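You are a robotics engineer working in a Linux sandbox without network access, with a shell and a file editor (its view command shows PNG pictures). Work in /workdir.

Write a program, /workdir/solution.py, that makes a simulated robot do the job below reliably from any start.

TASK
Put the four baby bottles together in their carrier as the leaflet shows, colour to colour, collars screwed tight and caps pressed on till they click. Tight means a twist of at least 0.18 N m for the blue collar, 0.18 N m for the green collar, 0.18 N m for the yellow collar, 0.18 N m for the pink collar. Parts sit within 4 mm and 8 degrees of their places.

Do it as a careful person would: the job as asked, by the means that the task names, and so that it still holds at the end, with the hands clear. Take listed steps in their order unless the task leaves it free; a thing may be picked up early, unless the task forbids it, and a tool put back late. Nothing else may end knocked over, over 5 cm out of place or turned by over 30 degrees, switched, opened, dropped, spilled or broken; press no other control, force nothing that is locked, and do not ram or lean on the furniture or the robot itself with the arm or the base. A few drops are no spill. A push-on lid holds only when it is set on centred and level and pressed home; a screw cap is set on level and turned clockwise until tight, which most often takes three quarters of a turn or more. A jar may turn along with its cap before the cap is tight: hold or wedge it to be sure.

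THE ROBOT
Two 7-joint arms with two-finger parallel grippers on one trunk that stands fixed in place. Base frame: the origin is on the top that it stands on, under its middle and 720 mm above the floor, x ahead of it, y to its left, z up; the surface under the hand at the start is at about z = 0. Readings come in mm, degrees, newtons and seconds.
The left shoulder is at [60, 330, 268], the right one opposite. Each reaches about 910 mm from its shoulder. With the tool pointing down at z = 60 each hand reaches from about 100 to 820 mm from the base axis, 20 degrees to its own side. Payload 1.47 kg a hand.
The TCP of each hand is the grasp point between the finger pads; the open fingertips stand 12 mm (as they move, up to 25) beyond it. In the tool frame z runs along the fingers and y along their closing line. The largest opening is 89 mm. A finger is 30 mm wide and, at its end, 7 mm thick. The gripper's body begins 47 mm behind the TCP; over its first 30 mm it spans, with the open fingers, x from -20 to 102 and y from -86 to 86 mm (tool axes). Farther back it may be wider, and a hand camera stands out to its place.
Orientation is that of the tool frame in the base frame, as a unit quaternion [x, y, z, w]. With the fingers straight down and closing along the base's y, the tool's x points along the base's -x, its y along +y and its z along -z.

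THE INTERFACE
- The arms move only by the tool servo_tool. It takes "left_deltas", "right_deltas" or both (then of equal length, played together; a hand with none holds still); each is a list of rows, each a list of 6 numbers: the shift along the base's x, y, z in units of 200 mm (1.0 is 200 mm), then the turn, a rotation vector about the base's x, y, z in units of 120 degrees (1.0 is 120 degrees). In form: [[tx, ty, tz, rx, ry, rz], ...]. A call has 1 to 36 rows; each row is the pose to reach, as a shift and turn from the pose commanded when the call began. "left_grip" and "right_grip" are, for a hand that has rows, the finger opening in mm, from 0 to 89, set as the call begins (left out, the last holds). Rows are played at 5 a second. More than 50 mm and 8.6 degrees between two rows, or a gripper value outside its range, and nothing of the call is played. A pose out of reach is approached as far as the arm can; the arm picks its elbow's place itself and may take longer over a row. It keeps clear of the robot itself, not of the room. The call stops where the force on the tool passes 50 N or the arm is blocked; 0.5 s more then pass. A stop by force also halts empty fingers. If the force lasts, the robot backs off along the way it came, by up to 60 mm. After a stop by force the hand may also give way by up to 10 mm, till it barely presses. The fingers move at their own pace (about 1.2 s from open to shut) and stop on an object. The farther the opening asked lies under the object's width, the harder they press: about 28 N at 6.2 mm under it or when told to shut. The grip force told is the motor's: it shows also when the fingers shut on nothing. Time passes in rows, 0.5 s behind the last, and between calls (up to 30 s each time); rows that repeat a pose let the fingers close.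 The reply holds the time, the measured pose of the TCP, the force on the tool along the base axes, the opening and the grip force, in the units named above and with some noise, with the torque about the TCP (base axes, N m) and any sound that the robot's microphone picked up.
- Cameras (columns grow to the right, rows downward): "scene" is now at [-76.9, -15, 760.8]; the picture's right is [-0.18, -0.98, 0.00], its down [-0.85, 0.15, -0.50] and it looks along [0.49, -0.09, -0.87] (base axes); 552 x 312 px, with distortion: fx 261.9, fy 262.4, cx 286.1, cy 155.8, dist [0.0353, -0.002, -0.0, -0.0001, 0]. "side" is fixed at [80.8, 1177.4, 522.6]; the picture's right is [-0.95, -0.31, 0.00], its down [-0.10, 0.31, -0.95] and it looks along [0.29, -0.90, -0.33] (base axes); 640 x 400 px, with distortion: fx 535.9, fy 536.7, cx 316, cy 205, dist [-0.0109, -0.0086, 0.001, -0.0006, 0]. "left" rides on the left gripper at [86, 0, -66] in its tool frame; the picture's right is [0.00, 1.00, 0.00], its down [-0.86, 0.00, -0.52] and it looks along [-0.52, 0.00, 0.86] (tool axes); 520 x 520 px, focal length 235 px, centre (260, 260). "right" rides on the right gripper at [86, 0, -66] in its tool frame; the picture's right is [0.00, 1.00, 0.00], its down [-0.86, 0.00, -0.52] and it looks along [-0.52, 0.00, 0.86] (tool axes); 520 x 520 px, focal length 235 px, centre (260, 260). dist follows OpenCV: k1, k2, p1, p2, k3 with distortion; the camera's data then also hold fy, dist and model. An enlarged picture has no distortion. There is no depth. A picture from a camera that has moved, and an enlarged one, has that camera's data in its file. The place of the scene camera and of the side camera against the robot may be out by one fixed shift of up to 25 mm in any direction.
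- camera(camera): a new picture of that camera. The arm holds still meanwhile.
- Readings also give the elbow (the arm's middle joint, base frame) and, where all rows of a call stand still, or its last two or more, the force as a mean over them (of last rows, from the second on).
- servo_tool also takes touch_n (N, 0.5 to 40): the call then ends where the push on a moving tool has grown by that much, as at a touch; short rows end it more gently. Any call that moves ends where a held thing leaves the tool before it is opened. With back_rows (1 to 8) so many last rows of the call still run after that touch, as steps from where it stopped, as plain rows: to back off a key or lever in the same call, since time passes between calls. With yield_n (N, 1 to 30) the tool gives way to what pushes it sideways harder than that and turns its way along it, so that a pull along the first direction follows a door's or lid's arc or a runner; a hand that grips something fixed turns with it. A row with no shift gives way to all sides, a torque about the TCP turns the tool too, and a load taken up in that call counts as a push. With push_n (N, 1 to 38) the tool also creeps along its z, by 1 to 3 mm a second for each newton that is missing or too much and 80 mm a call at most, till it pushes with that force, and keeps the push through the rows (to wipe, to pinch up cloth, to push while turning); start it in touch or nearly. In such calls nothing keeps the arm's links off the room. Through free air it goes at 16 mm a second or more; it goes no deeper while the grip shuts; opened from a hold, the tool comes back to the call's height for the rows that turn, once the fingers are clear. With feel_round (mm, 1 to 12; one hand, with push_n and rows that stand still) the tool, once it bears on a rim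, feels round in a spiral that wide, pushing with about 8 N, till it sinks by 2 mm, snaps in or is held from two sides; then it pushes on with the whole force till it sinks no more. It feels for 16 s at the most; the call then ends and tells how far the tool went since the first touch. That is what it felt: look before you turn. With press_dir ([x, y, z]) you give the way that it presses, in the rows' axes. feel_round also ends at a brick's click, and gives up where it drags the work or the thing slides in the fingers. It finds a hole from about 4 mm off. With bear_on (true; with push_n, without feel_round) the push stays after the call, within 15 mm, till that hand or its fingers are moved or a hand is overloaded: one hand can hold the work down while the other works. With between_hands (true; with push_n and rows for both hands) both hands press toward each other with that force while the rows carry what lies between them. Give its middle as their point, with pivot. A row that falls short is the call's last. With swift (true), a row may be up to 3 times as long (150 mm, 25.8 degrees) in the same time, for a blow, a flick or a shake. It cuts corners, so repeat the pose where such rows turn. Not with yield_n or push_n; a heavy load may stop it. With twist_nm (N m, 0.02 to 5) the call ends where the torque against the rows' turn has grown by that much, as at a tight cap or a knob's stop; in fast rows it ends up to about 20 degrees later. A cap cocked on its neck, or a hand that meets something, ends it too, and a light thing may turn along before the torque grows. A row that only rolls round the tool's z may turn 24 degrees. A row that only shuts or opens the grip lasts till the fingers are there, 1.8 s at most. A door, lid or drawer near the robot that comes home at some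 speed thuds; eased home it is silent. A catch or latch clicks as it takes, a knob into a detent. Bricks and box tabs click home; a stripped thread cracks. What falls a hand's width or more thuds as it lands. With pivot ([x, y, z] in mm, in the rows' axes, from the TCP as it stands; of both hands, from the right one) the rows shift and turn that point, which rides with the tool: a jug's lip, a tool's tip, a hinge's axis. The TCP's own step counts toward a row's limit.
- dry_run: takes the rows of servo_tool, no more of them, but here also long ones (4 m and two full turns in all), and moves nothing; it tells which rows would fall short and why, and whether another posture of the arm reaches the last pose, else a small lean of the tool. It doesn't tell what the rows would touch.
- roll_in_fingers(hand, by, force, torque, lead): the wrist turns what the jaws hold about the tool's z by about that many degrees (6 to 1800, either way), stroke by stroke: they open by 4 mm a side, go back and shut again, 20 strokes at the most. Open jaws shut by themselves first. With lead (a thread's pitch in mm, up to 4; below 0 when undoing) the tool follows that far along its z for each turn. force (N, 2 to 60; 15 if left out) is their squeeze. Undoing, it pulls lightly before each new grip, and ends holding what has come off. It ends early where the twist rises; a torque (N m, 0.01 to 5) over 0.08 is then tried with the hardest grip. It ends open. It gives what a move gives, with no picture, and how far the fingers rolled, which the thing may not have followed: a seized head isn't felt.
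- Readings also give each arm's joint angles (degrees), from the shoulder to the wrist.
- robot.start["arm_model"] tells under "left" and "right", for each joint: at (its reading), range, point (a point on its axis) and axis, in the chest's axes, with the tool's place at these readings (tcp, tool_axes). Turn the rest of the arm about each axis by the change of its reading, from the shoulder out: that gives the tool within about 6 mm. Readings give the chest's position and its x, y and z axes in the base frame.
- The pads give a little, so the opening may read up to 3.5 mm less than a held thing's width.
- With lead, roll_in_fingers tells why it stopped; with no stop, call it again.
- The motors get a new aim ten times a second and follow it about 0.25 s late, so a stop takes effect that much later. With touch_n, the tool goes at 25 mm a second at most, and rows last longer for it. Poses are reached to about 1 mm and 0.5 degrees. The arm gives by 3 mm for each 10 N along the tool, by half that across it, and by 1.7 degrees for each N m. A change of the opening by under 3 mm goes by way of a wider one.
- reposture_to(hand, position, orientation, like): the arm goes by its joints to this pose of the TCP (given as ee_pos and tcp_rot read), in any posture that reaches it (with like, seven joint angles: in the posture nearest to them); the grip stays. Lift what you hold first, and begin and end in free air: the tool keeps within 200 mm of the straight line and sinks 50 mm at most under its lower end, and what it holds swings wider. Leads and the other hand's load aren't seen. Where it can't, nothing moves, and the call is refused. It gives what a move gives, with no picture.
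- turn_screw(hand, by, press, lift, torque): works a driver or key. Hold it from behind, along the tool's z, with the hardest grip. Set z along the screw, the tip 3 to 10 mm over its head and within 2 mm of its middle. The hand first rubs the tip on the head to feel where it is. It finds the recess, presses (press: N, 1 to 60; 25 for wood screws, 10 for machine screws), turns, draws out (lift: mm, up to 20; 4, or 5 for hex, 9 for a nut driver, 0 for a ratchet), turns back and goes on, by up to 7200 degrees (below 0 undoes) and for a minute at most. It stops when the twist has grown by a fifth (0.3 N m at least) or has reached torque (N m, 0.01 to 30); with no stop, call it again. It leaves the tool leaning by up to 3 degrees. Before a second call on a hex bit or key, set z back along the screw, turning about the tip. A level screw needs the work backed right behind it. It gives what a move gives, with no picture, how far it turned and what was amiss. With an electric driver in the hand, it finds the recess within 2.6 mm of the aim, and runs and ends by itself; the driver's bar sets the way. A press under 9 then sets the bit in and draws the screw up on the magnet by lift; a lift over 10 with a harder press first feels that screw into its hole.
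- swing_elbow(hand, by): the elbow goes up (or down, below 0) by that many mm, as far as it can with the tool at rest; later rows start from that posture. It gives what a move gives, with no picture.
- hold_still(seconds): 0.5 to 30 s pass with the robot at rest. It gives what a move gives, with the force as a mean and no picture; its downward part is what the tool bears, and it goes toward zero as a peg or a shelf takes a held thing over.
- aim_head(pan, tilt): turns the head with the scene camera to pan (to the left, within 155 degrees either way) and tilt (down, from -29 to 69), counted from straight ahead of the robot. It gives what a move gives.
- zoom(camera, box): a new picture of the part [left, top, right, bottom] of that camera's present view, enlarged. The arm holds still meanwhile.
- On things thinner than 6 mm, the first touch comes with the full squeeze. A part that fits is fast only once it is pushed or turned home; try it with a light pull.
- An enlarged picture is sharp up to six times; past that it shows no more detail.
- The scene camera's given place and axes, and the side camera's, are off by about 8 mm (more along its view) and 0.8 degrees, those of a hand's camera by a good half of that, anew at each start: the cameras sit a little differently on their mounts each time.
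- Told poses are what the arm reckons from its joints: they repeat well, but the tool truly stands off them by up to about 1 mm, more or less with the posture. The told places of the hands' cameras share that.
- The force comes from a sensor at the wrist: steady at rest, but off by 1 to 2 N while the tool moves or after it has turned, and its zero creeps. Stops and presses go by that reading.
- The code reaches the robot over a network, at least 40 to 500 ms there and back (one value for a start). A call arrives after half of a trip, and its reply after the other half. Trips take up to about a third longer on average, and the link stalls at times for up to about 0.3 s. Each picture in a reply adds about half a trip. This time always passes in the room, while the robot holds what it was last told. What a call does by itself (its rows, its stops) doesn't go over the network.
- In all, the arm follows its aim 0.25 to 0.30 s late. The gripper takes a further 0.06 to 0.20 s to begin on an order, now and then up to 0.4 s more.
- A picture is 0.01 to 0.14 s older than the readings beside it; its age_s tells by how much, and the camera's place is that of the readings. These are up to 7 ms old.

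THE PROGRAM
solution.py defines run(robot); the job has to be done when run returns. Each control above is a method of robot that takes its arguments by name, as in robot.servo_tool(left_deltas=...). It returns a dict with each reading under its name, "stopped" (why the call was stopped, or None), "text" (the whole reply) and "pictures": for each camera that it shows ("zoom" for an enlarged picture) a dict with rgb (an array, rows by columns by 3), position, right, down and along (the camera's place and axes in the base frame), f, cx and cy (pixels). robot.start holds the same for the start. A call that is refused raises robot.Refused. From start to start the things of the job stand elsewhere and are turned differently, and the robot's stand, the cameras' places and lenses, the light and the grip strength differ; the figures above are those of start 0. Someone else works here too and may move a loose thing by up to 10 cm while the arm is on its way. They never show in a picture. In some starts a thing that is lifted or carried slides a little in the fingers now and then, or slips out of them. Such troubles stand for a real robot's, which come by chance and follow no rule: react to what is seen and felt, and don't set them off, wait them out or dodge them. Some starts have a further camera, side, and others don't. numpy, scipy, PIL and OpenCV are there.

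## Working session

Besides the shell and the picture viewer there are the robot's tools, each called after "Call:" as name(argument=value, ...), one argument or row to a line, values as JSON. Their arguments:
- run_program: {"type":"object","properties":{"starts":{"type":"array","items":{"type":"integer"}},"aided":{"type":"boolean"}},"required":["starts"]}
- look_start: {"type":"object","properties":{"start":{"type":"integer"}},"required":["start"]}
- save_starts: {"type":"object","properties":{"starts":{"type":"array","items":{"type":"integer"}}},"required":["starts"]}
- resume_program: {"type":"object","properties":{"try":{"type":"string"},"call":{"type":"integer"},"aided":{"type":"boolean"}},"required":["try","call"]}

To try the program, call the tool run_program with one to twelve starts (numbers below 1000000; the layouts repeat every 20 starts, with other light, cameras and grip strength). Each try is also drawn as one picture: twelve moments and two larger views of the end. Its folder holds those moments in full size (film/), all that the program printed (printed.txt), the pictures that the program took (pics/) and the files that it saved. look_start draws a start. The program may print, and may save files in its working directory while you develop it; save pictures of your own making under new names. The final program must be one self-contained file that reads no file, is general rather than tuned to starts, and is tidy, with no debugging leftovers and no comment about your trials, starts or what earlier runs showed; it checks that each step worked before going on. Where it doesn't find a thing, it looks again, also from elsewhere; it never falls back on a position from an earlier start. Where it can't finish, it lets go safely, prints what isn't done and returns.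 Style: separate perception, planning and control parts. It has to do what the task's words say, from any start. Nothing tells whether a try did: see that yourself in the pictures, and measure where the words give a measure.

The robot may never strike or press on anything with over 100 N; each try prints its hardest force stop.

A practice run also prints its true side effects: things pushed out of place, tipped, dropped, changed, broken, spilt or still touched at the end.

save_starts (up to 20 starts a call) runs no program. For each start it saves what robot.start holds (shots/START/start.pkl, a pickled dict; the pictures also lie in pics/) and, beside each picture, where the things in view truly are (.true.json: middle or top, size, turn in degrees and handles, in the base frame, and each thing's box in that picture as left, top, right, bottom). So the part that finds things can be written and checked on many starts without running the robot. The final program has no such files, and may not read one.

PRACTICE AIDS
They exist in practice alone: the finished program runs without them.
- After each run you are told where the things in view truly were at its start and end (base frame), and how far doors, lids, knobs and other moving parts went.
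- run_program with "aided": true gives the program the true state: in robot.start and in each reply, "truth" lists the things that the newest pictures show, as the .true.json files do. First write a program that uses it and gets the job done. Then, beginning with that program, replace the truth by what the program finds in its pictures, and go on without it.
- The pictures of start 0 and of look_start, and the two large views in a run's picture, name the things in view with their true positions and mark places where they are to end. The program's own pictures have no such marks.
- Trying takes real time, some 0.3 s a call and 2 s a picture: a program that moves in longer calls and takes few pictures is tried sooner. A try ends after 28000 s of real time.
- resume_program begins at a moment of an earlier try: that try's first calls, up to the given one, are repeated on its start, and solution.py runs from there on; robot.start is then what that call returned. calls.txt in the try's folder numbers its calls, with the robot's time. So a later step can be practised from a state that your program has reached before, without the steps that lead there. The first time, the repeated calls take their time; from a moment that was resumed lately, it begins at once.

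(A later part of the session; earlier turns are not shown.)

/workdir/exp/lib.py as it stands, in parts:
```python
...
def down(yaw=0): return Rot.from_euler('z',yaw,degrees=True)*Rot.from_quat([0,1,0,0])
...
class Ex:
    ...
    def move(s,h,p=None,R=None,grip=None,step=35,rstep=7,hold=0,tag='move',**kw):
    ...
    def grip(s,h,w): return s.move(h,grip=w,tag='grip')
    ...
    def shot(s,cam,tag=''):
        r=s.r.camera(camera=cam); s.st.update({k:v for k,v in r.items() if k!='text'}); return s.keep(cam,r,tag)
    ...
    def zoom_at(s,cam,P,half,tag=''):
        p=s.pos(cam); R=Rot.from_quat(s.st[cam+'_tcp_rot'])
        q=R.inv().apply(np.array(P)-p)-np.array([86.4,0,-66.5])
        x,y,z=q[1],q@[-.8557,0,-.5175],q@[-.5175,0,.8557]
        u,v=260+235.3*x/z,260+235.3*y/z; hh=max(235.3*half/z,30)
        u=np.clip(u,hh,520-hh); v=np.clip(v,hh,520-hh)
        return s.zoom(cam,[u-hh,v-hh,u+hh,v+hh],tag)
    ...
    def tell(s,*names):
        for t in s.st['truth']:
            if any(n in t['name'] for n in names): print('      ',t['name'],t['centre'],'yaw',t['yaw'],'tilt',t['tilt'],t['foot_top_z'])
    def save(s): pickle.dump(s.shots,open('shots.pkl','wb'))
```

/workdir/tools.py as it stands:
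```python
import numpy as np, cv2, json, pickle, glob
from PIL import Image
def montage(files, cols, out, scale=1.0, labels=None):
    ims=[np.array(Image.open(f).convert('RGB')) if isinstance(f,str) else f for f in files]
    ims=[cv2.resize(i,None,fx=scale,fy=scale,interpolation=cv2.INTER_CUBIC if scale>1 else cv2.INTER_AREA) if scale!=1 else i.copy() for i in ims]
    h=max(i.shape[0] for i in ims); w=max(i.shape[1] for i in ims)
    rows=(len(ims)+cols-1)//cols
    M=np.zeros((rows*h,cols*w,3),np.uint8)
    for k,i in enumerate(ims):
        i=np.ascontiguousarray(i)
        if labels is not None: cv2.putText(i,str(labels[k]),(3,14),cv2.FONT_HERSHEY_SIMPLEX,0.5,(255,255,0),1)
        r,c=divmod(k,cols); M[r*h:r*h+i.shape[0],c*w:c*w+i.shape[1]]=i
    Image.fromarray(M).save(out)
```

Call:
run_program(
  starts=[0],
  aided=true,
)

```text
start 0: the program ran to its end; ended at 59 s after 50 calls; force stops 1, the hardest at 54 N; side effects: bb green is still touched; picture: runs/003_start0/film.png
truly, at the start (base frame, mm): bottle carrier middle [370.0, -70.0, 15.0], turned -90.0 degrees; blue baby bottle middle [433.0, 233.0, 63.0], turned -89.0 degrees; rubber teat middle [249.0, 60.0, 22.0], turned 76.0 degrees; green baby bottle middle [481.0, 27.0, 55.0], turned -108.0 degrees; rubber teat middle [351.0, 149.0, 30.0], turned 91.0 degrees; yellow baby bottle middle [618.0, 416.0, 55.0], turned -140.0 degrees; rubber teat middle [613.0, 254.0, 22.0], turned 170.0 degrees; pink baby bottle middle [526.0, 253.0, 55.0], turned 10.0 degrees; rubber teat middle [190.0, 335.0, 22.0], turned -169.0 degrees; blue collar middle [476.0, -314.0, 18.0], turned -9.0 degrees; blue bottle cap middle [578.0, -418.0, 23.0], turned -44.0 degrees; green collar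 middle [363.0, -617.0, 10.0], turned -90.0 degrees; green bottle cap middle [470.0, -147.0, 23.0], turned -23.0 degrees; yellow collar middle [289.0, -463.0, 18.0], turned 90.0 degrees; yellow bottle cap middle [413.0, -395.0, 31.0], turned -31.0 degrees; pink collar middle [172.0, -232.0, 10.0], turned 49.0 degrees
truly, at the end (base frame, mm): bottle carrier middle [370.0, -70.0, 15.0], turned -90.0 degrees; blue baby bottle middle [433.0, 233.0, 63.0], turned -89.0 degrees; rubber teat middle [249.0, 60.0, 22.0], turned 77.0 degrees; green baby bottle middle [358.0, 71.0, 240.0], turned -107.0 degrees; rubber teat middle [351.0, 149.0, 30.0], turned 91.0 degrees; yellow baby bottle middle [618.0, 416.0, 55.0], turned -140.0 degrees; rubber teat middle [613.0, 254.0, 22.0], turned 170.0 degrees; pink baby bottle middle [526.0, 253.0, 55.0], turned 10.0 degrees; rubber teat middle [190.0, 335.0, 22.0], turned -169.0 degrees; blue collar middle [476.0, -314.0, 18.0], turned -9.0 degrees; blue bottle cap middle [578.0, -418.0, 23.0], turned -44.0 degrees; green collar middle [363.0, -617.0, 10.0], turned -90.0 degrees; green bottle cap middle [470.0, -147.0, 23.0], turned -23.0 degrees; yellow collar middle [289.0, -463.0, 18.0], turned 90.0 degrees; yellow bottle cap middle [413.0, -395.0, 31.0], turned -31.0 degrees; pink collar middle [172.0, -232.0, 10.0], turned 49.0 degrees
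9.3] move right [347.2, -88.6, 332.4] F [-2.0, 0.9, 2.6] M [-0.34, -0.23, -0.22] w 88.8 0.1 q [142, -116, -36, 136, -71, 106, -175] None ['right hand out of reach, approached as far as the arm can: row 1 (row 1: joint 2, 7 at its end (1 is at the shoulder); short by 21.0 mm and 0.0 degrees)']
[41.3] move left [248.9, 60.0, 59.4] F [-0.4, 0.1, -0.4] M [-0.02, -0.04, 0.0] w 26.3 27.9 q [43, -7, 12, 157, 3, 30, -127] None []
[42.7] move left [248.9, 60.0, 36.6] F [0.2, -0.1, -0.4] M [0.02, 0.03, 0.0] w 26.3 27.4 q [43, -2, 13, 158, 1, 24, -126] None []
[44.1] grip left [249.0, 60.0, 36.7] F [0.0, 0.1, -0.5] M [0.01, 0.0, 0.0] w 60.3 0.1 q [43, -2, 13, 158, 1, 24, -126] None []
[45.7] move left [248.9, 60.2, 199.6] F [-0.1, -0.2, -0.4] M [0.04, 0.01, 0.01] w 88.8 0.0 q [44, -26, 10, 147, 5, 59, -129] None []
[47.7] move left [481.7, 26.9, 199.6] F [-0.4, 0.5, -0.2] M [-0.07, -0.06, 0.0] w 88.8 0.1 q [35, 11, 1, 108, 0, 61, -144] None []
[48.8] move left [481.6, 27.0, 140.1] F [0.0, 0.2, -0.1] M [-0.03, 0.0, 0.0] w 88.8 0.0 q [34, 15, 2, 113, -1, 52, -144] None []
[49.8] move left [480.8, 27.2, 115.7] F [-0.3, 0.2, -0.3] M [-0.02, -0.02, 0.0] w 88.8 0.0 q [34, 17, 2, 115, -1, 48, -144] None []
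[52.4] grip left [481.2, 27.1, 116.4] F [-0.2, 0.5, 2.2] M [-0.07, -0.04, 0.0] w 35.1 24.9 q [34, 17, 2, 115, -1, 48, -144] None []
[54.4] move left [481.3, 26.8, 299.7] F [-0.3, 0.4, -1.2] M [-0.07, -0.03, -0.01] w 35.1 25.1 q [32, 8, 4, 96, 0, 77, -144] None []
[56.8] move left [350.3, 59.6, 300.8] F [-0.1, 0.3, -1.3] M [-0.05, 0.0, 0.0] w 35.1 24.3 q [40, -16, 3, 121, 1, 75, -138] None []
[58.7] move right [356.7, 55.7, 339.6] F [-2.8, -1.4, 3.5] M [-0.27, -0.26, -0.28] w 88.8 0.0 q [150, -99, -52, 127, -80, 84, -170] stopped in row 5 (left hand): the force on the tool passed its limit at 54 N (the readings are from after the stop) (hand on the other arm); the commanded pose is now the measured one ['stops so far: 1, the hardest at 54 N', 'stopped in row 5 (left hand): the force on the tool passed its limit at 54 N (the readings are from after the stop) (hand on the other arm); the commanded pose is now the measured one']
       rubber teat [249.0, 60.0, 22.0] yaw 77.0 tilt 0 [0.0, 44.0]
       green baby bottle [358.0, 71.0, 240.0] yaw -107.0 tilt 7 [181.0, 299.0]
       rubber teat [351.0, 149.0, 30.0] yaw 91.0 tilt 0 [8.0, 52.0]
       rubber teat [613.0, 254.0, 22.0] yaw 170.0 tilt 0 [0.0, 44.0]
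       rubber teat [190.0, 335.0, 22.0] yaw -169.0 tilt 0 [0.0, 44.0]
```

```bash
cd /workdir; cut -c1-230 runs/003_start0/printed.txt | head -36; ls runs/003_start0; python3 -c "
from tools import *
S=pickle.load(open('runs/003_start0/shots.pkl','rb'))
print([s['tag'] for s in S])
montage([s['rgb'] for s in S[6:]],3,'view/a.png',1.0,[s['tag'] for s in S[6:]])
"
```

```text
[2.0] move right [380.0, -400.5, 350.2] F [-0.4, -0.1, -0.1] M [0.0, -0.06, -0.01] w 88.8 0.0 q [53, -46, -42, 122, -28, 95, -162] None []
[3.8] move left [370.0, -0.5, 200.3] F [-0.2, -0.1, -0.1] M [0.03, -0.03, 0.0] w 88.8 0.1 q [47, -1, 0, 123, 0, 58, -133] None []
[4.7] move left [369.7, 0.0, 199.7] F [0.0, 0.1, -0.2] M [-0.01, 0.01, 0.0] w 88.8 0.1 q [47, -1, 0, 123, 0, 58, -133] None []
[6.8] move left [369.7, 0.0, 199.6] F [-0.6, 0.3, -0.3] M [-0.06, -0.05, -0.03] w 88.8 0.2 q [46, -1, 1, 123, 0, 58, -88] None []
[7.6] move left [369.8, 0.1, 199.6] F [-0.4, 0.2, -0.3] M [-0.05, -0.01, -0.02] w 88.8 0.1 q [46, -1, 1, 123, 0, 58, -88] None []
[9.7] move left [370.0, 0.5, 199.6] F [-0.9, 0.2, -0.3] M [-0.09, -0.08, -0.05] w 88.8 0.0 q [44, -1, 2, 123, 0, 58, -44] None []
[10.5] move left [370.2, 0.4, 199.9] F [-0.8, 0.3, -0.4] M [-0.1, -0.06, -0.05] w 88.8 0.0 q [44, -1, 2, 123, 0, 58, -43] None []
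[12.7] move left [370.1, 0.4, 199.6] F [-0.9, 0.5, -0.1] M [-0.13, -0.07, -0.07] w 88.8 0.0 q [43, -1, 4, 123, 0, 58, 2] None []
[13.5] move left [370.0, 0.3, 199.7] F [-0.8, 0.2, -0.4] M [-0.09, -0.05, -0.07] w 88.8 0.1 q [43, -1, 4, 123, 0, 58, 2] None []
[15.6] move left [369.8, 0.4, 200.3] F [-1.2, 0.0, 0.0] M [-0.07, -0.09, -0.09] w 88.8 0.1 q [42, -1, 5, 123, 0, 58, 47] None []
[16.5] move left [369.9, 0.4, 200.4] F [-1.4, 0.2, -0.4] M [-0.1, -0.12, -0.08] w 88.8 0.1 q [42, -1, 5, 123, 0, 58, 46] None []
[19.8] move left [369.6, 0.2, 199.9] F [-0.9, 0.1, -0.5] M [-0.06, -0.08, -0.05] w 88.8 0.1 q [42, -1, 5, 123, 0, 58, -43] None []
[23.2] move left [400.6, -29.7, 200.2] F [0.0, 0.1, -0.4] M [-0.03, 0.02, -0.01] w 88.8 0.1 q [37, 22, 2, 93, 15, 85, -144] None []
[24.6] move left [450.1, -29.8, 149.9] F [0.0, 0.1, -0.1] M [-0.03, -0.01, 0.0] w 88.8 0.1 q [33, 37, 3, 78, 16, 91, -148] None []
[26.5] move left [330.0, 60.2, 199.7] F [0.3, -0.1, -0.3] M [0.01, 0.05, 0.0] w 88.8 0.1 q [39, -15, 5, 138, 2, 57, -136] None []
[28.1] move left [249.0, 59.4, 60.2] F [-0.5, 0.0, -0.2] M [0.0, -0.06, 0.01] w 59.9 0.1 q [44, -7, 12, 157, 3, 30, -127] None []
[29.0] move left [248.6, 60.2, 36.4] F [0.0, 0.0, -0.3] M [-0.01, 0.0, 0.0] w 59.9 0.1 q [43, -2, 12, 158, 1, 24, -126] None []
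[30.7] grip left [248.5, 60.6, 35.7] F [0.0, 0.2, -0.2] M [-0.03, 0.0, 0.0] w 26.3 28.6 q [43, -2, 12, 158, 1, 24, -126] None []
[33.0] move left [350.7, 60.2, 260.7] F [-0.3, 0.1, 0.0] M [-0.03, -0.03, 0.0] w 26.3 27.8 q [38, -15, 4, 127, 1, 68, -138] None []
[36.2] move right [350.1, -200.6, 329.7] F [-0.9, -0.3, 2.0] M [0.05, -0.13, 0.0] w 88.8 0.0 q [141, -92, -36, 120, -57, 136, -175] None []
[38.2] move right [348.0, -78.5, 331.2] F [-1.7, 0.3, 2.4] M [-0.26, -0.19, -0.2] w 88.8 0.1 q [143, -116, -36, 136, -73, 106, -175] None ['right hand out of reach, approached as far as the arm can: row 7 (row 7: joint 2, 7 at its
[39.3] move right [347.2, -88.6, 332.4] F [-2.0, 0.9, 2.6] M [-0.34, -0.23, -0.22] w 88.8 0.1 q [142, -116, -36, 136, -71, 106, -175] None ['right hand out of reach, approached as far as the arm can: row 1 (row 1: joint 2, 7 at it
[41.3] move left [248.9, 60.0, 59.4] F [-0.4, 0.1, -0.4] M [-0.02, -0.04, 0.0] w 26.3 27.9 q [43, -7, 12, 157, 3, 30, -127] None []
[42.7] move left [248.9, 60.0, 36.6] F [0.2, -0.1, -0.4] M [0.02, 0.03, 0.0] w 26.3 27.4 q [43, -2, 13, 158, 1, 24, -126] None []
[44.1] grip left [249.0, 60.0, 36.7] F [0.0, 0.1, -0.5] M [0.01, 0.0, 0.0] w 60.3 0.1 q [43, -2, 13, 158, 1, 24, -126] None []
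[45.7] move left [248.9, 60.2, 199.6] F [-0.1, -0.2, -0.4] M [0.04, 0.01, 0.01] w 88.8 0.0 q [44, -26, 10, 147, 5, 59, -129] None []
[47.7] move left [481.7, 26.9, 199.6] F [-0.4, 0.5, -0.2] M [-0.07, -0.06, 0.0] w 88.8 0.1 q [35, 11, 1, 108, 0, 61, -144] None []
[48.8] move left [481.6, 27.0, 140.1] F [0.0, 0.2, -0.1] M [-0.03, 0.0, 0.0] w 88.8 0.0 q [34, 15, 2, 113, -1, 52, -144] None []
[49.8] move left [480.8, 27.2, 115.7] F [-0.3, 0.2, -0.3] M [-0.02, -0.02, 0.0] w 88.8 0.0 q [34, 17, 2, 115, -1, 48, -144] None []
[52.4] grip left [481.2, 27.1, 116.4] F [-0.2, 0.5, 2.2] M [-0.07, -0.04, 0.0] w 35.1 24.9 q [34, 17, 2, 115, -1, 48, -144] None []
[54.4] move left [481.3, 26.8, 299.7] F [-0.3, 0.4, -1.2] M [-0.07, -0.03, -0.01] w 35.1 25.1 q [32, 8, 4, 96, 0, 77, -144] None []
[56.8] move left [350.3, 59.6, 300.8] F [-0.1, 0.3, -1.3] M [-0.05, 0.0, 0.0] w 35.1 24.3 q [40, -16, 3, 121, 1, 75, -138] None []
[58.7] move right [356.7, 55.7, 339.6] F [-2.8, -1.4, 3.5] M [-0.27, -0.26, -0.28] w 88.8 0.0 q [150, -99, -52, 127, -80, 84, -170] stopped in row 5 (left hand): the force on the tool passed its limit at 54 N (the readings are fro
       rubber teat [249.0, 60.0, 22.0] yaw 77.0 tilt 0 [0.0, 44.0]
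       green baby bottle [358.0, 71.0, 240.0] yaw -107.0 tilt 7 [181.0, 299.0]
       rubber teat [351.0, 149.0, 30.0] yaw 91.0 tilt 0 [8.0, 52.0]
calls.txt
film
film.png
pics
printed.txt
shots.pkl
solution.py
['cal0', 'cal45', 'cal90', 'cal135', 'cal180', 'calt', 'well', 'well', 'well', 'teat', 'teat', 'side', 'teat side', 'bottle', 'bottle', 'bottle side', 'bottle side']
```

View /workdir/view/a.png

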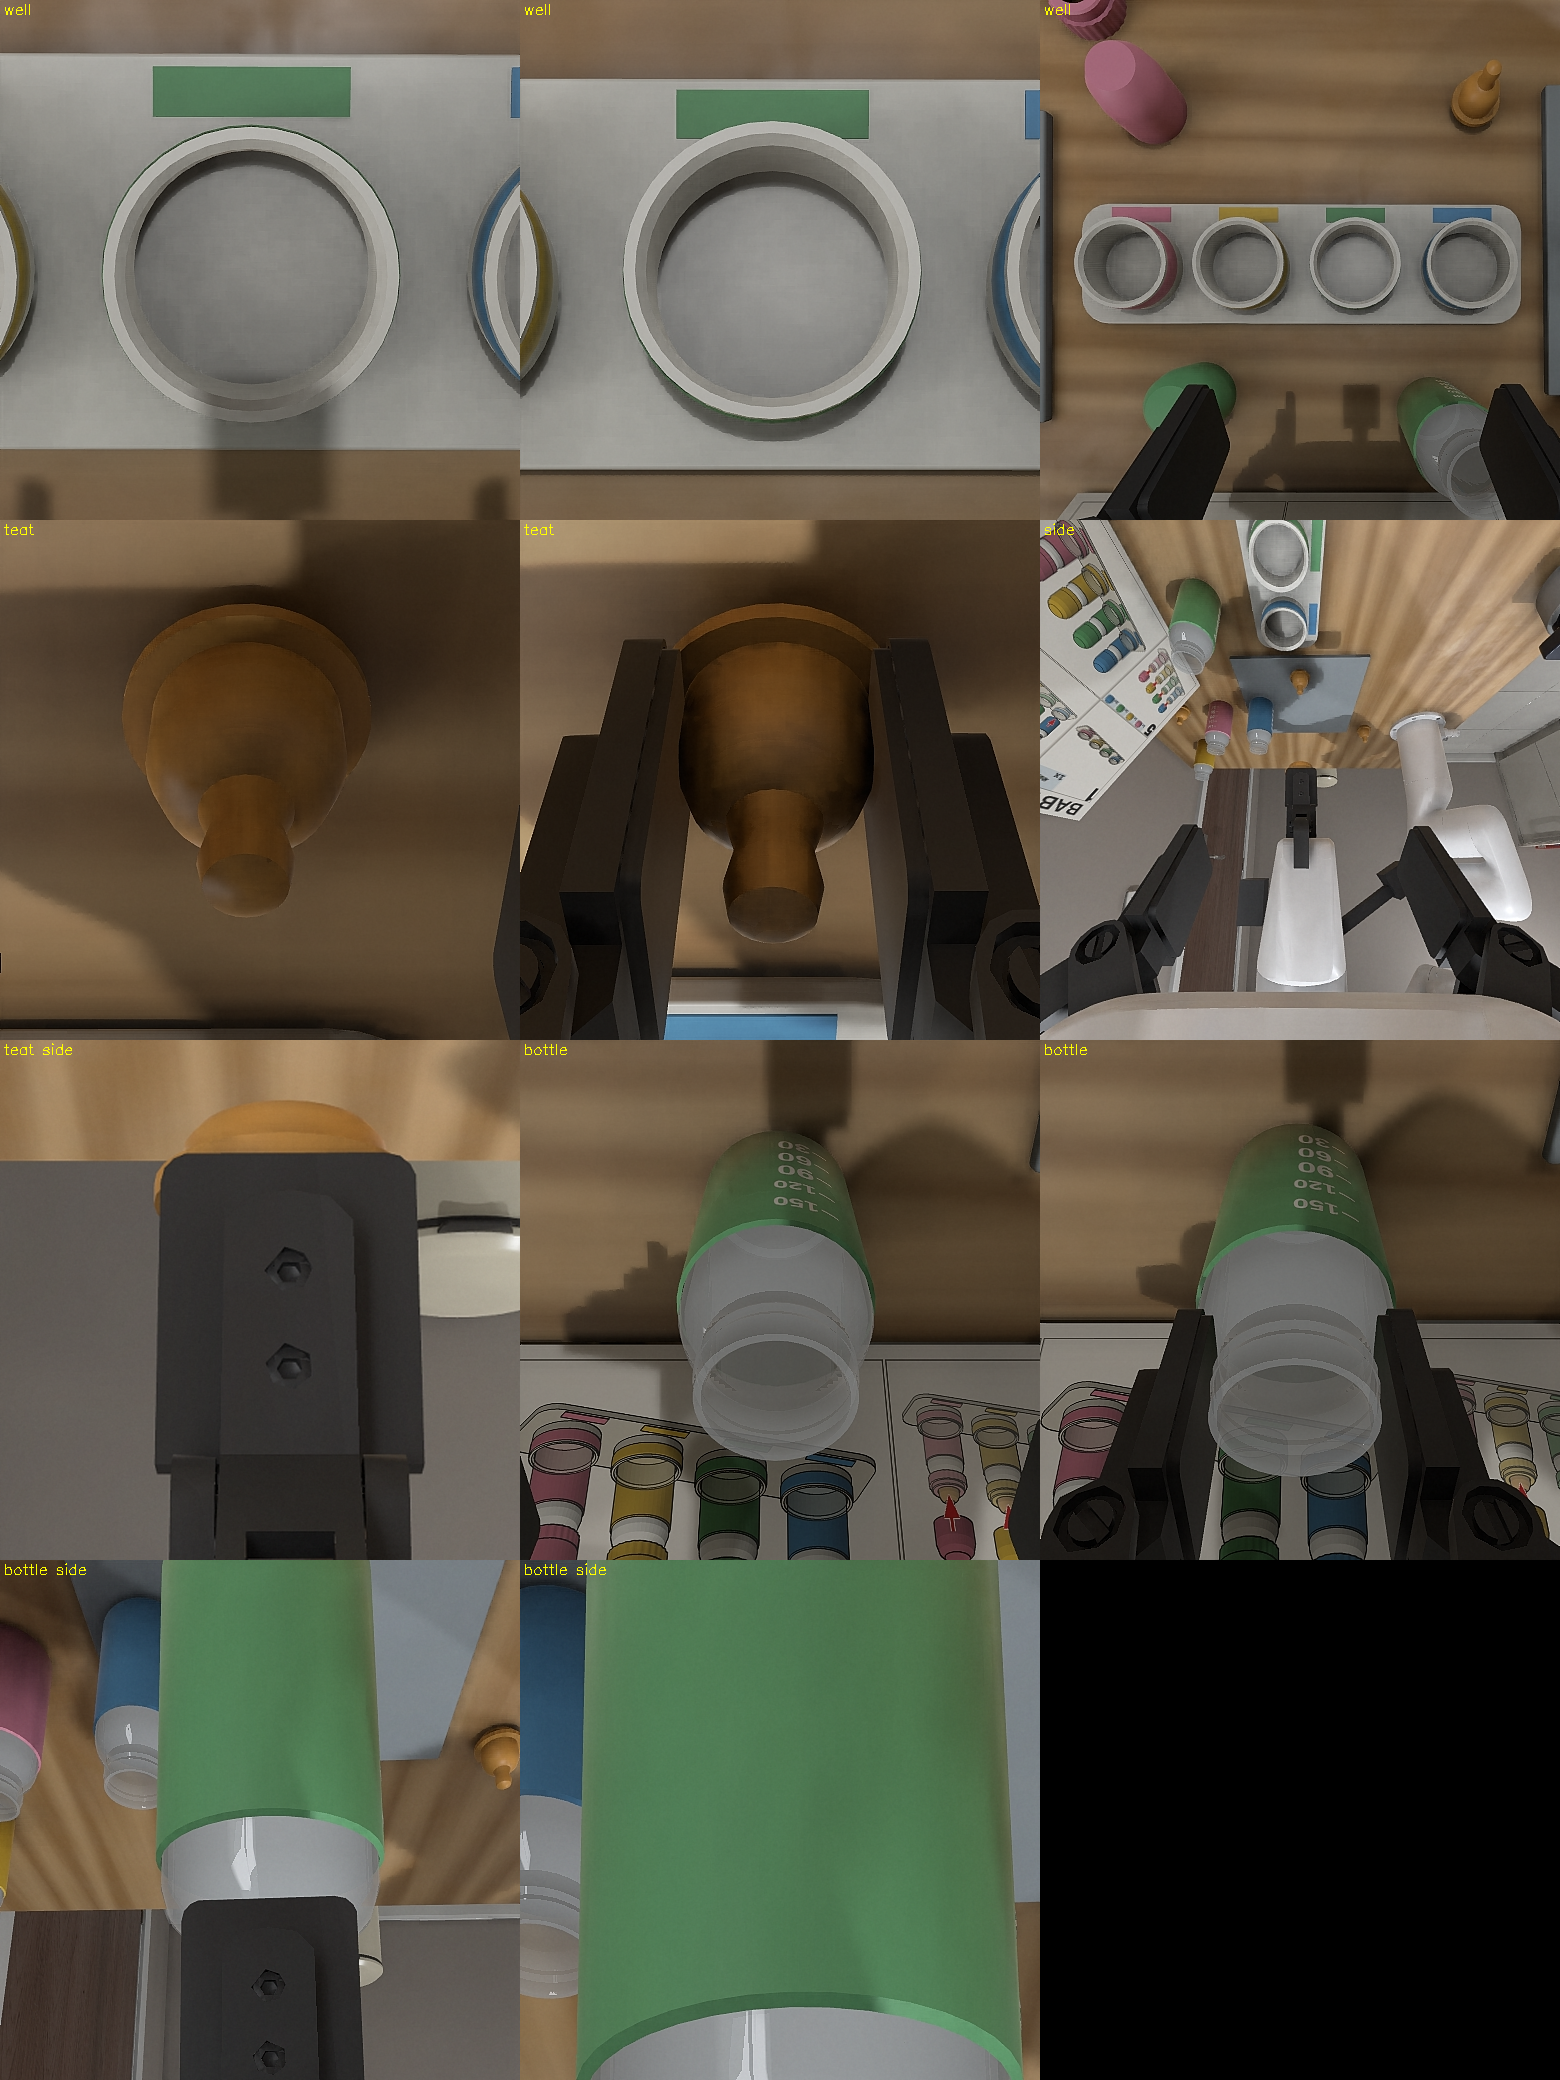

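```bash
cd /workdir; python3 -c "
from tools import *
from scipy.spatial.transform import Rotation as Rot
np.set_printoptions(precision=3,suppress=True,linewidth=200)
for i in range(0,20,2):
    d=pickle.load(open(f'shots/{i}/start.pkl','rb'))
    for h in ('left','right'):
        p=d['pictures'][h]; R=Rot.from_quat(d[h+'_tcp_rot']).inv()
        print(i,h,R.apply(p['position']-d[h+'_ee_pos']),R.apply(p['along']),R.apply(p['right']),p['f'],p['cx'],p['cy'],'dist' in p,p['rgb'].shape, np.round(d[h+'_joint angles']), end=' ')
        print()
    p=d['pictures']['scene']; print('    scene',p['position'],p['f'],p['rgb'].shape,p['dist'])
S=pickle.load(open('runs/003_start0/shots.pkl','rb'))
for s in S[:8]:
    h=s['cam'];R=Rot.from_quat(s['st'][h+'_tcp_rot']).inv()
    print(R.apply(s['position']-s['st'][h+'_ee_pos']),R.apply(s['along']),s['f'],s['cx'],s['cy'])
montage([f'shots/{i}/pics/000_left.png' for i in (2,5,7,9,10,11,13,15,17)],3,'view/a.png',1.0,(2,5,7,9,10,11,13,15,17))
"
```

```text
0 left [ 86.501   0.527 -66.9  ] [-0.517  0.001  0.856] [ 0.001  1.    -0.001] 235.3 260.0 260.0 False (520, 520, 3) [  43.  -17.   -6.  114.   -2.   83. -143.] 
0 right [ 86.4    -0.832 -66.198] [-0.517  0.002  0.856] [-0.     1.    -0.002] 235.3 260.0 260.0 False (520, 520, 3) [  62.  -34.  -24.  124.  -13.   89. -138.] 
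    scene [-76.9 -15.  760.8] 261.9 (312, 552, 3) [ 0.035 -0.002 -0.    -0.     0.   ]
2 left [ 85.967   0.344 -66.272] [-0.516 -0.     0.856] [0.001 1.    0.001] 235.3 260.0 260.0 False (520, 520, 3) [  40.  -12.  -13.  122.   -3.   69. -152.] 
2 right [ 86.568  -0.1   -65.973] [-0.516  0.     0.857] [0.001 1.    0.   ] 235.3 260.0 260.0 False (520, 520, 3) [  81.  -31.  -48.  121.  -23.   82. -139.] 
    scene [-81.1   3.4 756.4] 199.0 (312, 552, 3) [ 0.035 -0.002 -0.    -0.     0.   ]
4 left [ 86.098   1.072 -66.8  ] [-0.517  0.     0.856] [0.001 1.    0.   ] 235.3 260.0 260.0 False (520, 520, 3) [  32.   -6.   10.  108.    1.   78. -139.] 
4 right [ 87.1  -0.5 -66. ] [-0.517  0.002  0.856] [ 0.003  1.    -0.   ] 235.3 260.0 260.0 False (520, 520, 3) [  74.  -26.  -63.  119.  -23.   74. -160.] 
    scene [-79.1  -1.4 757.9] 224.8 (312, 552, 3) [ 0.035 -0.002 -0.    -0.     0.   ]
6 left [ 87.4  -0.6 -66.7] [-0.516 -0.001  0.856] [-0.002  1.    -0.   ] 235.3 260.0 260.0 False (520, 520, 3) [  25.   10.   17.   89.   -3.   82. -138.] 
6 right [ 85.271   0.242 -64.571] [-0.516 -0.     0.857] [-0.002  1.    -0.001] 235.3 260.0 260.0 False (520, 520, 3) [-57. -37.  25. 138.  15.  77. 140.] 
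    scene [-80.4 -23.4 759.6] 227.7 (312, 552, 3) [ 0.035 -0.002 -0.    -0.     0.   ]
8 left [ 87.266  -0.06  -67.175] [-0.515 -0.001  0.857] [-0.002  1.     0.   ] 235.3 260.0 260.0 False (520, 520, 3) [  39.  -15.  -14.  123.   -4.   72. -153.] 
8 right [ 86.   -0.2 -66. ] [-0.517 -0.002  0.856] [-0.002  1.     0.002] 235.3 260.0 260.0 False (520, 520, 3) [  80.  -34.  -48.  125.  -25.   80. -138.] 
    scene [-91.1  -4.7 749.3] 242.8 (312, 552, 3) [ 0.035 -0.002 -0.    -0.     0.   ]
10 left [ 86.498   0.873 -66.7  ] [-0.517 -0.001  0.856] [-0.003  1.    -0.001] 235.3 260.0 260.0 False (520, 520, 3) [  21.    6.   16.  110.   -2.   64. -142.] 
10 right [ 86.6  -0.8 -66. ] [-0.516  0.     0.856] [-0.001  1.    -0.001] 235.3 260.0 260.0 False (520, 520, 3) [  57.  -47.  -32.  126.  -23.   96. -148.] 
    scene [-76.8 -15.2 761. ] 245.0 (312, 552, 3) [ 0.035 -0.002 -0.    -0.     0.   ]
12 left [ 86.9   0.2 -66.9] [-0.518 -0.     0.856] [0.002 1.    0.001] 235.3 260.0 260.0 False (520, 520, 3) [  61.  -24.  -22.  119.   -9.   83. -138.] 
12 right [ 86.203  -0.455 -66.3  ] [-0.518 -0.001  0.856] [0.    1.    0.001] 235.3 260.0 260.0 False (520, 520, 3) [  83.  -22.  -51.  124.  -18.   72. -140.] 
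    scene [-81.1  -0.6 756.3] 223.2 (312, 552, 3) [ 0.035 -0.002 -0.    -0.     0.   ]
14 left [ 87.333  -0.4   -66.95 ] [-0.517  0.     0.856] [-0.  1. -0.] 235.3 260.0 260.0 False (520, 520, 3) [  21.    5.   15.  111.   -2.   64. -143.] 
14 right [ 87.37   -0.07  -64.975] [-0.516  0.     0.856] [0.001 1.    0.   ] 235.3 260.0 260.0 False (520, 520, 3) [  73.  -48.  -39.  123.  -28.   97. -139.] 
    scene [-77.2 -18.7 761.2] 223.2 (312, 552, 3) [ 0.035 -0.002 -0.    -0.     0.   ]
16 left [ 85.901  -0.628 -66.7  ] [-0.518 -0.001  0.856] [-0.     1.     0.001] 235.3 260.0 260.0 False (520, 520, 3) [  38.  -15.   -1.  112.   -0.   83. -143.] 
16 right [ 86.799   0.374 -66.1  ] [-0.518 -0.001  0.856] [-0.001  1.     0.001] 235.3 260.0 260.0 False (520, 520, 3) [  73.  -45.  -42.  129.  -28.   88. -139.] 
    scene [-73.6  -1.4 762.6] 204.4 (312, 552, 3) [ 0.035 -0.002 -0.    -0.     0.   ]
18 left [ 87.001   0.56  -66.999] [-0.516  0.     0.856] [0.002 1.    0.001] 235.3 260.0 260.0 False (520, 520, 3) [  39.  -18.  -15.  122.   -5.   75. -154.] 
18 right [ 86.4  -0.6 -65.8] [-0.517  0.001  0.856] [0.002 1.    0.   ] 235.3 260.0 260.0 False (520, 520, 3) [  62.  -33.  -24.  124.  -13.   88. -138.] 
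    scene [-74.4  -5.1 762. ] 232.7 (312, 552, 3) [ 0.035 -0.002 -0.    -0.     0.   ]
[ 86.901   0.526 -66.8  ] [-0.518  0.001  0.856] 235.3 260.0 260.0
[ 86.407   0.768 -66.7  ] [-0.519  0.001  0.855] 235.3 260.0 260.0
[ 85.706   0.252 -66.921] [-0.519 -0.     0.855] 235.3 260.0 260.0
[ 85.545  -0.205 -66.982] [-0.516  0.     0.857] 235.3 260.0 260.0
[ 86.033  -0.6   -67.045] [-0.516 -0.     0.857] 235.3 260.0 260.0
[ 87.215   0.575 -66.291] [-0.517  0.002  0.856] 235.3 260.0 260.0
[ 87.312   0.475 -66.025] [-0.517  0.003  0.856] 1263.8 259.7 304.0
[ 86.581   0.626 -66.163] [-0.516  0.004  0.857] 1044.7 259.8 454.7
```

View /workdir/view/a.png

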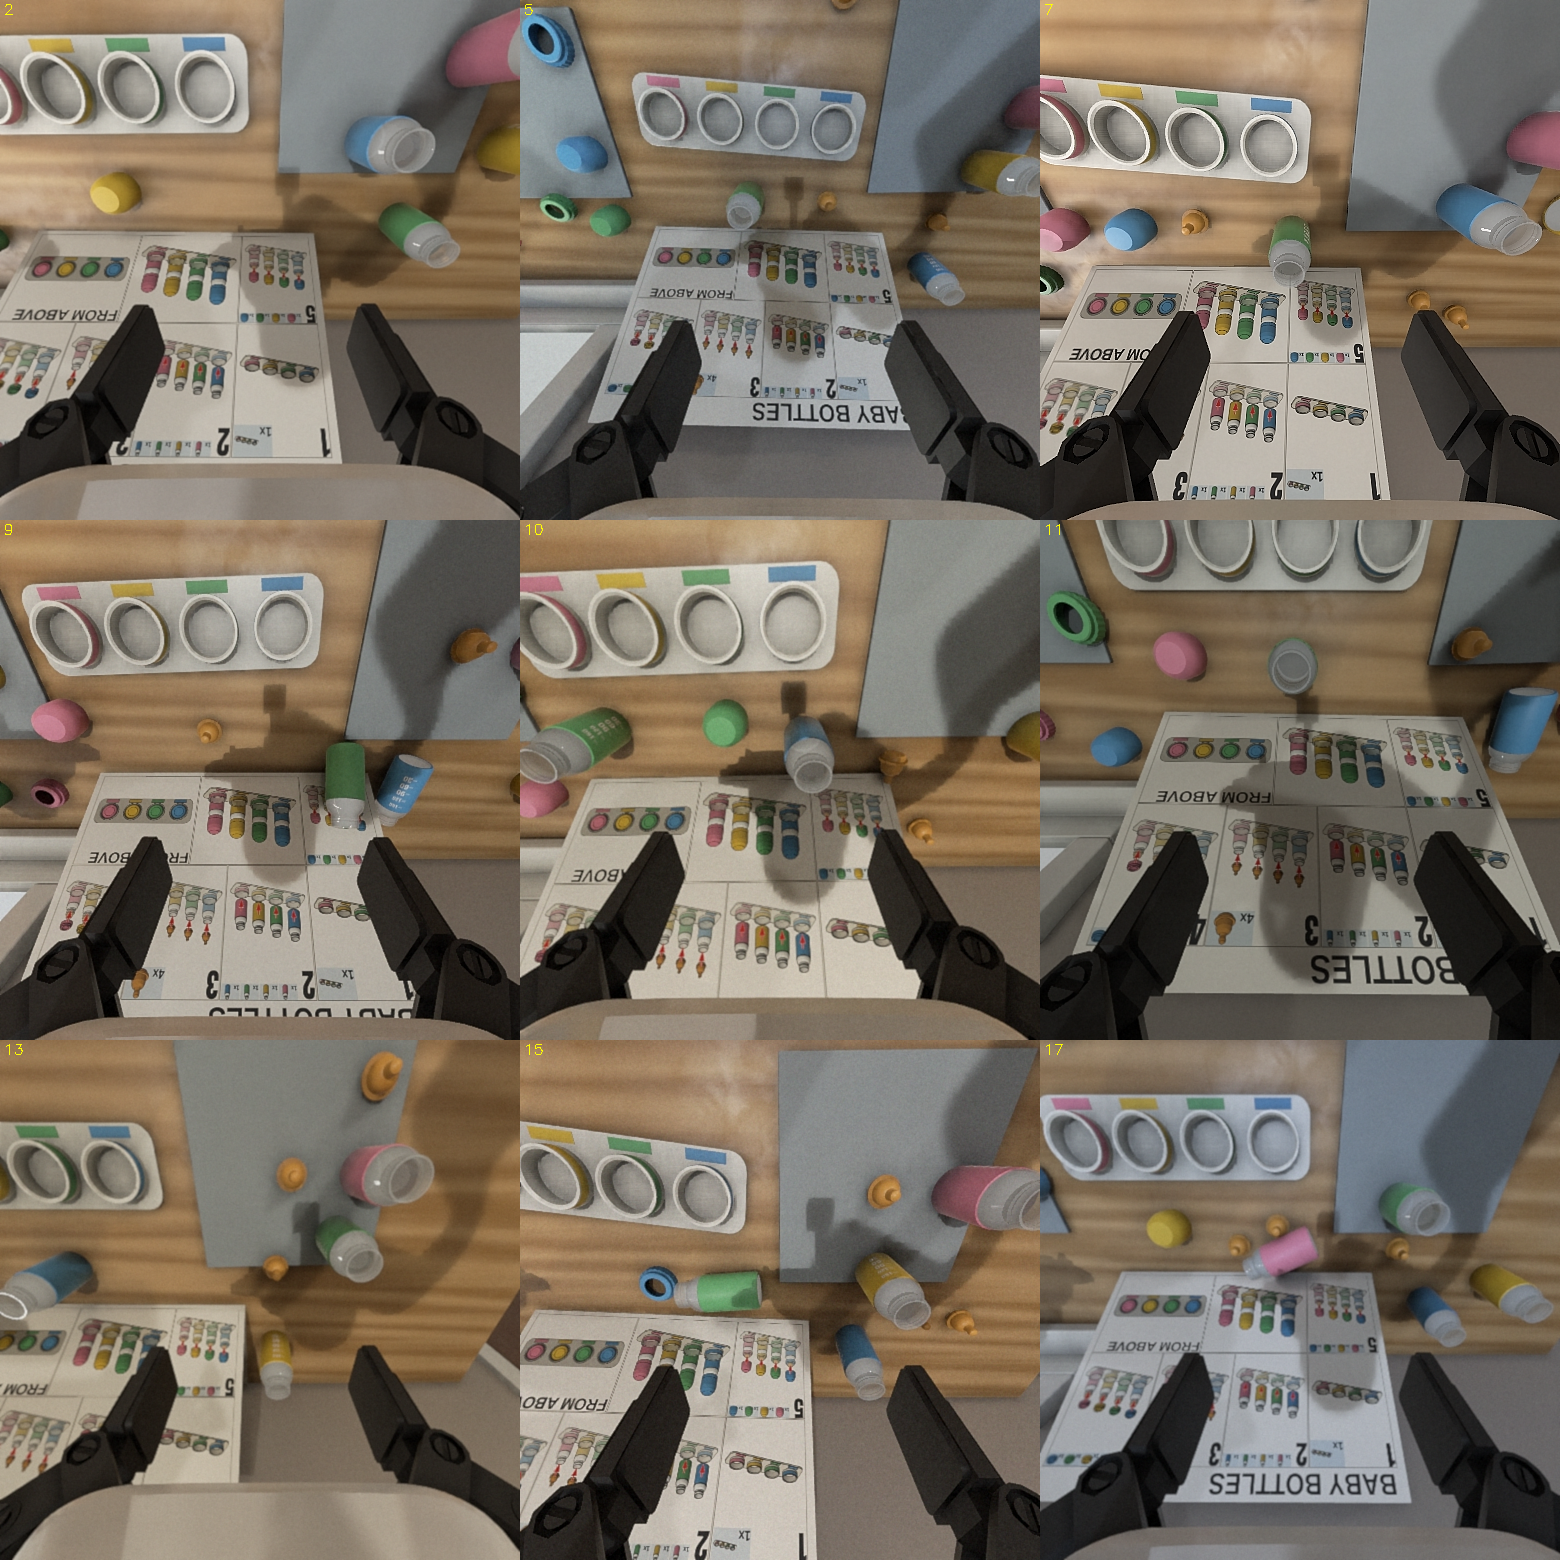

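```bash
cd /workdir; cat > exp/ba.py <<'E'
import numpy as np, cv2, pickle, sys
from scipy.spatial.transform import Rotation as Rot
from scipy.optimize import least_squares
np.set_printoptions(precision=3,suppress=True,linewidth=200)
def pose(s,corr,mode='cam'):
    R=np.array([s['right'],s['down'],s['along']]).T; R=Rot.from_matrix(R).as_matrix()
    p=np.array(s['position'])
    if mode=='tcp':
        h=s['cam']; M=np.array([[0,1,0],[-.8557,0,-.5175],[-.5175,0,.8557]]).T
        T=R@M.T; p=np.array(s['st'][h+'_ee_pos'])+T@[86.4,0,-66.3]
    return R@Rot.from_rotvec(corr[3:6]).as_matrix(), p+R@corr[:3]
def rays(s,uv,corr,mode):
    R,p=pose(s,corr,mode)
    d=np.c_[(uv[:,0]+OFF-s['cx'])/s['f'],(uv[:,1]+OFF-s['cy'])/s['f'],np.ones(len(uv))]@R.T
    return p,d/np.linalg.norm(d,axis=1)[:,None]
OFF=0.5
def calib(S,mode='cam',verbose=True):
    sift=cv2.SIFT_create(contrastThreshold=0.015,enable_precise_upscale=True)
    F=[sift.detectAndCompute(cv2.cvtColor(s['rgb'],cv2.COLOR_RGB2GRAY),None) for s in S]
    P=[]
    for i in range(len(S)):
        for j in range(i):
            m=cv2.BFMatcher().knnMatch(F[i][1],F[j][1],k=2)
            m=[a for a,b in m if a.distance<0.75*b.distance]
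            if m: P.append((i,j,np.array([F[i][0][a.queryIdx].pt for a in m]),np.array([F[j][0][a.trainIdx].pt for a in m])))
    def res(c):
        out=[]
        for i,j,a,b in P:
            p,d=rays(S[i],a,c,mode); q,e=rays(S[j],b,c,mode)
            n=np.cross(d,e); n/=np.linalg.norm(n,axis=1)[:,None]+1e-9
            out.append(n@(p-q))
        return np.concatenate(out)
    c=np.zeros(6)
    for fs in (3,1,0.4): c=least_squares(lambda c:np.r_[res(c),c[:3]/30,c[3:]*3],c,loss='cauchy',f_scale=fs,x_scale=[1,1,1,.003,.003,.003]).x
    r=res(c)
    if verbose: print(mode,len(r),(abs(r)<1).sum(),'rms',np.sqrt(np.mean(r[abs(r)<1]**2)),c[:3],np.degrees(c[3:]))
    return c
if __name__=='__main__':
    S=pickle.load(open('runs/003_start0/shots.pkl','rb'))
    V=S[:9]
    for m in ('cam','tcp'): c=calib(V,m)
    c=calib(V)
    def on(s,u,v,z):
        p,d=rays(s,np.array([[u-.5,v-.5]]),c,'cam'); return p+d[0]*(z-p[2])/d[0,2]
    for s,pts in ((S[6],[(104,275),(399,275),(251,126),(251,422),(117,275),(386,275)]),(S[7],[(104,270),(400,270),(252,121),(252,419)])):
        print([on(s,u,v,30) for u,v in pts])
    for z in (4,6,8):
        print(z,[on(S[6],u,v,z) for u,v in [(153,67),(350,67),(350,116),(250,54),(250,449),(511,90),(134,270),(368,270)]])
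        print(z,[on(S[7],u,v,z) for u,v in [(157,90),(348,90),(348,138),(250,79),(250,469),(505,110)]])
E
python3 exp/ba.py
```

```text
cam 875 497 rms 0.39958877213850036 [  0.201 -15.51  192.364] [-26.277   7.255 -30.296]
tcp 875 499 rms 0.31124269901287716 [  0.234 -16.833 194.695] [-40.628  -2.751 -38.693]
cam 875 497 rms 0.39958877213850036 [  0.201 -15.51  192.364] [-26.277   7.255 -30.296]
[array([400.462, -18.315,  30.   ]), array([389.54 ,  -1.302,  30.   ]), array([385.46 , -15.416,  30.   ]), array([405.847,  -3.336,  30.   ]), array([399.974, -17.555,  30.   ]), array([390.014,  -2.042,  30.   ])]
[array([404.741, -27.666,  30.   ]), array([400.436, -20.482,  30.   ]), array([399.089, -26.155,  30.   ]), array([406.592, -21.694,  30.   ])]
4 [array([396.117, -20.504,   4.   ]), array([387.331,  -6.485,   4.   ]), array([391.036,  -4.076,   4.   ]), array([390.786, -14.154,   4.   ]), array([426.906,   7.229,   4.   ]), array([381.899,   6.015,   4.   ]), array([414.621, -12.563,   4.   ]), array([402.947,   5.634,   4.   ])]
4 [array([404.055, -28.922,   4.   ]), array([399.157, -20.747,   4.   ]), array([401.109, -19.473,   4.   ]), array([401.222, -25.207,   4.   ]), array([420.08 , -14.018,   4.   ]), array([395.901, -13.447,   4.   ])]
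6 [array([395.284, -20.667,   6.   ]), array([386.674,  -6.929,   6.   ]), array([390.305,  -4.568,   6.   ]), array([390.06 , -14.444,   6.   ]), array([425.457,   6.511,   6.   ]), array([381.35 ,   5.321,   6.   ]), array([413.418, -12.885,   6.   ]), array([401.977,   4.948,   6.   ])]
6 [array([403.72 , -28.904,   6.   ]), array([399.001, -21.028,   6.   ]), array([400.881, -19.8  ,   6.   ]), array([400.99 , -25.325,   6.   ]), array([419.158, -14.545,   6.   ]), array([395.863, -13.995,   6.   ])]
8 [array([394.452, -20.83 ,   8.   ]), array([386.017,  -7.373,   8.   ]), array([389.574,  -5.059,   8.   ]), array([389.334, -14.734,   8.   ]), array([424.009,   5.793,   8.   ]), array([380.802,   4.627,   8.   ]), array([412.215, -13.207,   8.   ]), array([401.008,   4.262,   8.   ])]
8 [array([403.384, -28.886,   8.   ]), array([398.844, -21.309,   8.   ]), array([400.654, -20.128,   8.   ]), array([400.759, -25.443,   8.   ]), array([418.237, -15.072,   8.   ]), array([395.826, -14.543,   8.   ])]
```

```bash
cd /workdir; python3 - <<'E'
s=open('exp/ba.py').read()
s=s.replace("""            if m: P.append((i,j,np.array([F[i][0][a.queryIdx].pt for a in m]),np.array([F[j][0][a.trainIdx].pt for a in m])))""",
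"""            if not m: continue
            a=np.array([F[i][0][a.queryIdx].pt for a in m]); b=np.array([F[j][0][a.trainIdx].pt for a in m])
            p,d=rays(S[i],a,np.zeros(6),mode); q,e=rays(S[j],b,np.zeros(6),mode)
            w=q-p; de=(d*e).sum(1); t=(d@w-de*(e@w))/(1-de**2+1e-9); X=p+d*t[:,None]
            n=np.cross(d,e); n/=np.linalg.norm(n,axis=1)[:,None]+1e-9
            ok=(t>130)&(X[:,2]>-40)&(abs(n@w)<15)&(de<0.99)
            if ok.any(): P.append((i,j,a[ok],b[ok]))""")
s=s.replace("out.append(n@(p-q))","w=q-p; de=(d*e).sum(1); t=(d@w-de*(e@w))/(1-de**2+1e-9); out.append(n@w/np.maximum(t,10)*250)")
open('exp/ba.py','w').write(s)
E
python3 exp/ba.py
```

```text
cam 301 190 rms 0.40551218942747025 [0.774 0.388 5.211] [0.02  0.202 0.033]
tcp 303 193 rms 0.4060519977674249 [0.997 0.66  5.86 ] [0.16  0.161 0.057]
cam 301 190 rms 0.40551218942747025 [0.774 0.388 5.211] [0.02  0.202 0.033]
[array([372.338, -59.328,  30.   ]), array([372.23,   1.97,  30.  ]), array([341.609, -28.847,  30.   ]), array([403.317, -28.756,  30.   ]), array([372.334, -56.63 ,  30.   ]), array([372.235,  -0.734,  30.   ])]
[array([372.704, -59.192,  30.   ]), array([372.618,   1.94 ,  30.   ]), array([341.919, -28.663,  30.   ]), array([403.431, -28.637,  30.   ])]
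4 [array([327.687, -50.899,   4.   ]), array([327.571,  -6.677,   4.   ]), array([338.464,  -6.57 ,   4.   ]), array([324.756, -29.137,   4.   ]), array([414.949, -29.013,   4.   ]), array([332.582,  29.636,   4.   ]), array([373.376, -55.544,   4.   ]), array([373.281,  -2.114,   4.   ])]
4 [array([326.597, -50.679,   4.   ]), array([326.493,  -6.506,   4.   ]), array([337.589,  -6.498,   4.   ]), array([324.006, -29.183,   4.   ]), array([414.203, -29.146,   4.   ]), array([331.035,  29.875,   4.   ])]
6 [array([327.844, -50.742,   6.   ]), array([327.729,  -6.828,   6.   ]), array([338.546,  -6.722,   6.   ]), array([324.933, -29.132,   6.   ]), array([414.499, -29.008,   6.   ]), array([332.704,  29.233,   6.   ]), array([373.215, -55.355,   6.   ]), array([373.121,  -2.297,   6.   ])]
6 [array([327.288, -50.493,   6.   ]), array([327.185,  -6.686,   6.   ]), array([338.189,  -6.678,   6.   ]), array([324.718, -29.175,   6.   ]), array([414.169, -29.138,   6.   ]), array([331.688,  29.395,   6.   ])]
8 [array([328.   , -50.586,   8.   ]), array([327.886,  -6.979,   8.   ]), array([338.628,  -6.874,   8.   ]), array([325.11 , -29.127,   8.   ]), array([414.049, -29.004,   8.   ]), array([332.827,  28.829,   8.   ]), array([373.055, -55.167,   8.   ]), array([372.961,  -2.479,   8.   ])]
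8 [array([327.978, -50.307,   8.   ]), array([327.876,  -6.865,   8.   ]), array([338.788,  -6.858,   8.   ]), array([325.429, -29.167,   8.   ]), array([414.135, -29.13 ,   8.   ]), array([332.342,  28.915,   8.   ])]
```

```bash
cd /workdir; cat > exp/e2.py <<'E'
def run(robot):
    e=Ex(robot)
    try: body(e)
    finally: e.save()
def body(e):
    e.move('right',[380,-400,300],down())
    e.move('left',[240,-20,200],down(90)); e.move('left',[240,-50,20]); e.zoom_at('left',[249,60,22],30,'teat low')
    e.zoom_at('left',[433,233,63],70,'bottle low')
    e.move('left',[240,-50,200]); e.move('left',[481,27,200],down(0))
    e.move('left',[481,27,116]); e.grip('left',0); e.move('left',[481,27,170])
    W=np.array([372.5,-29.2,0])
    e.move('left',W+[0,0,170]); e.move('left',W+[0,0,156]); e.shot('left','over well'); e.tell('green baby')
    for z in (146,140,134,128,124,120,118):
        r=e.move('left',W+[0,0,z],step=3,hold=2,touch_n=8)
        if r['stopped']: break
    e.tell('green baby','carrier')
    e.grip('left',60); e.tell('green baby','carrier')
    e.move('left',W+[0,0,170]); e.zoom_at('left',W+[0,0,110],35,'neck')
    e.move('left',[249,60,200]); e.move('left',[249,60,60]); e.move('left',[249,60,36]); e.grip('left',0)
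    e.move('left',[249,60,200]); e.move('left',W+[0,0,200]); e.move('left',W+[0,0,165]); e.zoom_at('left',W+[0,0,135],50,'teat over neck')
    for z in (156,152,150,148,146,144,142,140):
        r=e.move('left',W+[0,0,z],step=2,hold=2,touch_n=4)
        if r['stopped']: break
    e.tell('green baby','teat')
    e.grip('left',60); e.tell('green baby','teat'); e.move('left',W+[0,0,185]); e.zoom_at('left',W+[0,0,125],40,'teat on neck')
    e.move('left',[380,300,300])
    e.move('right',[200,-100,200],down(-90)); e.move('right',[190,-90,20]); e.zoom_at('right',[172,-232,10],35,'collar low'); e.zoom_at('right',[262,-172,23],40,'cap low')
    e.move('right',[200,-100,200]); e.move('right',[363,-617,200],down(-60)); e.move('right',[363,-617,70]); e.zoom_at('right',[363,-617,10],35,'collar')
    e.move('right',[363,-617,25]); e.grip('right',0); e.move('right',[363,-617,230]); e.shot('right','collar in hand')
    e.move('right',W+[0,0,230],down(0)); e.move('right',W+[0,0,190]);  e.zoom_at('right',W+[0,0,150],50,'collar over')
    e.tell('green','teat')
E
cat exp/lib.py exp/e2.py > solution.py
```

```text
(no output)
```

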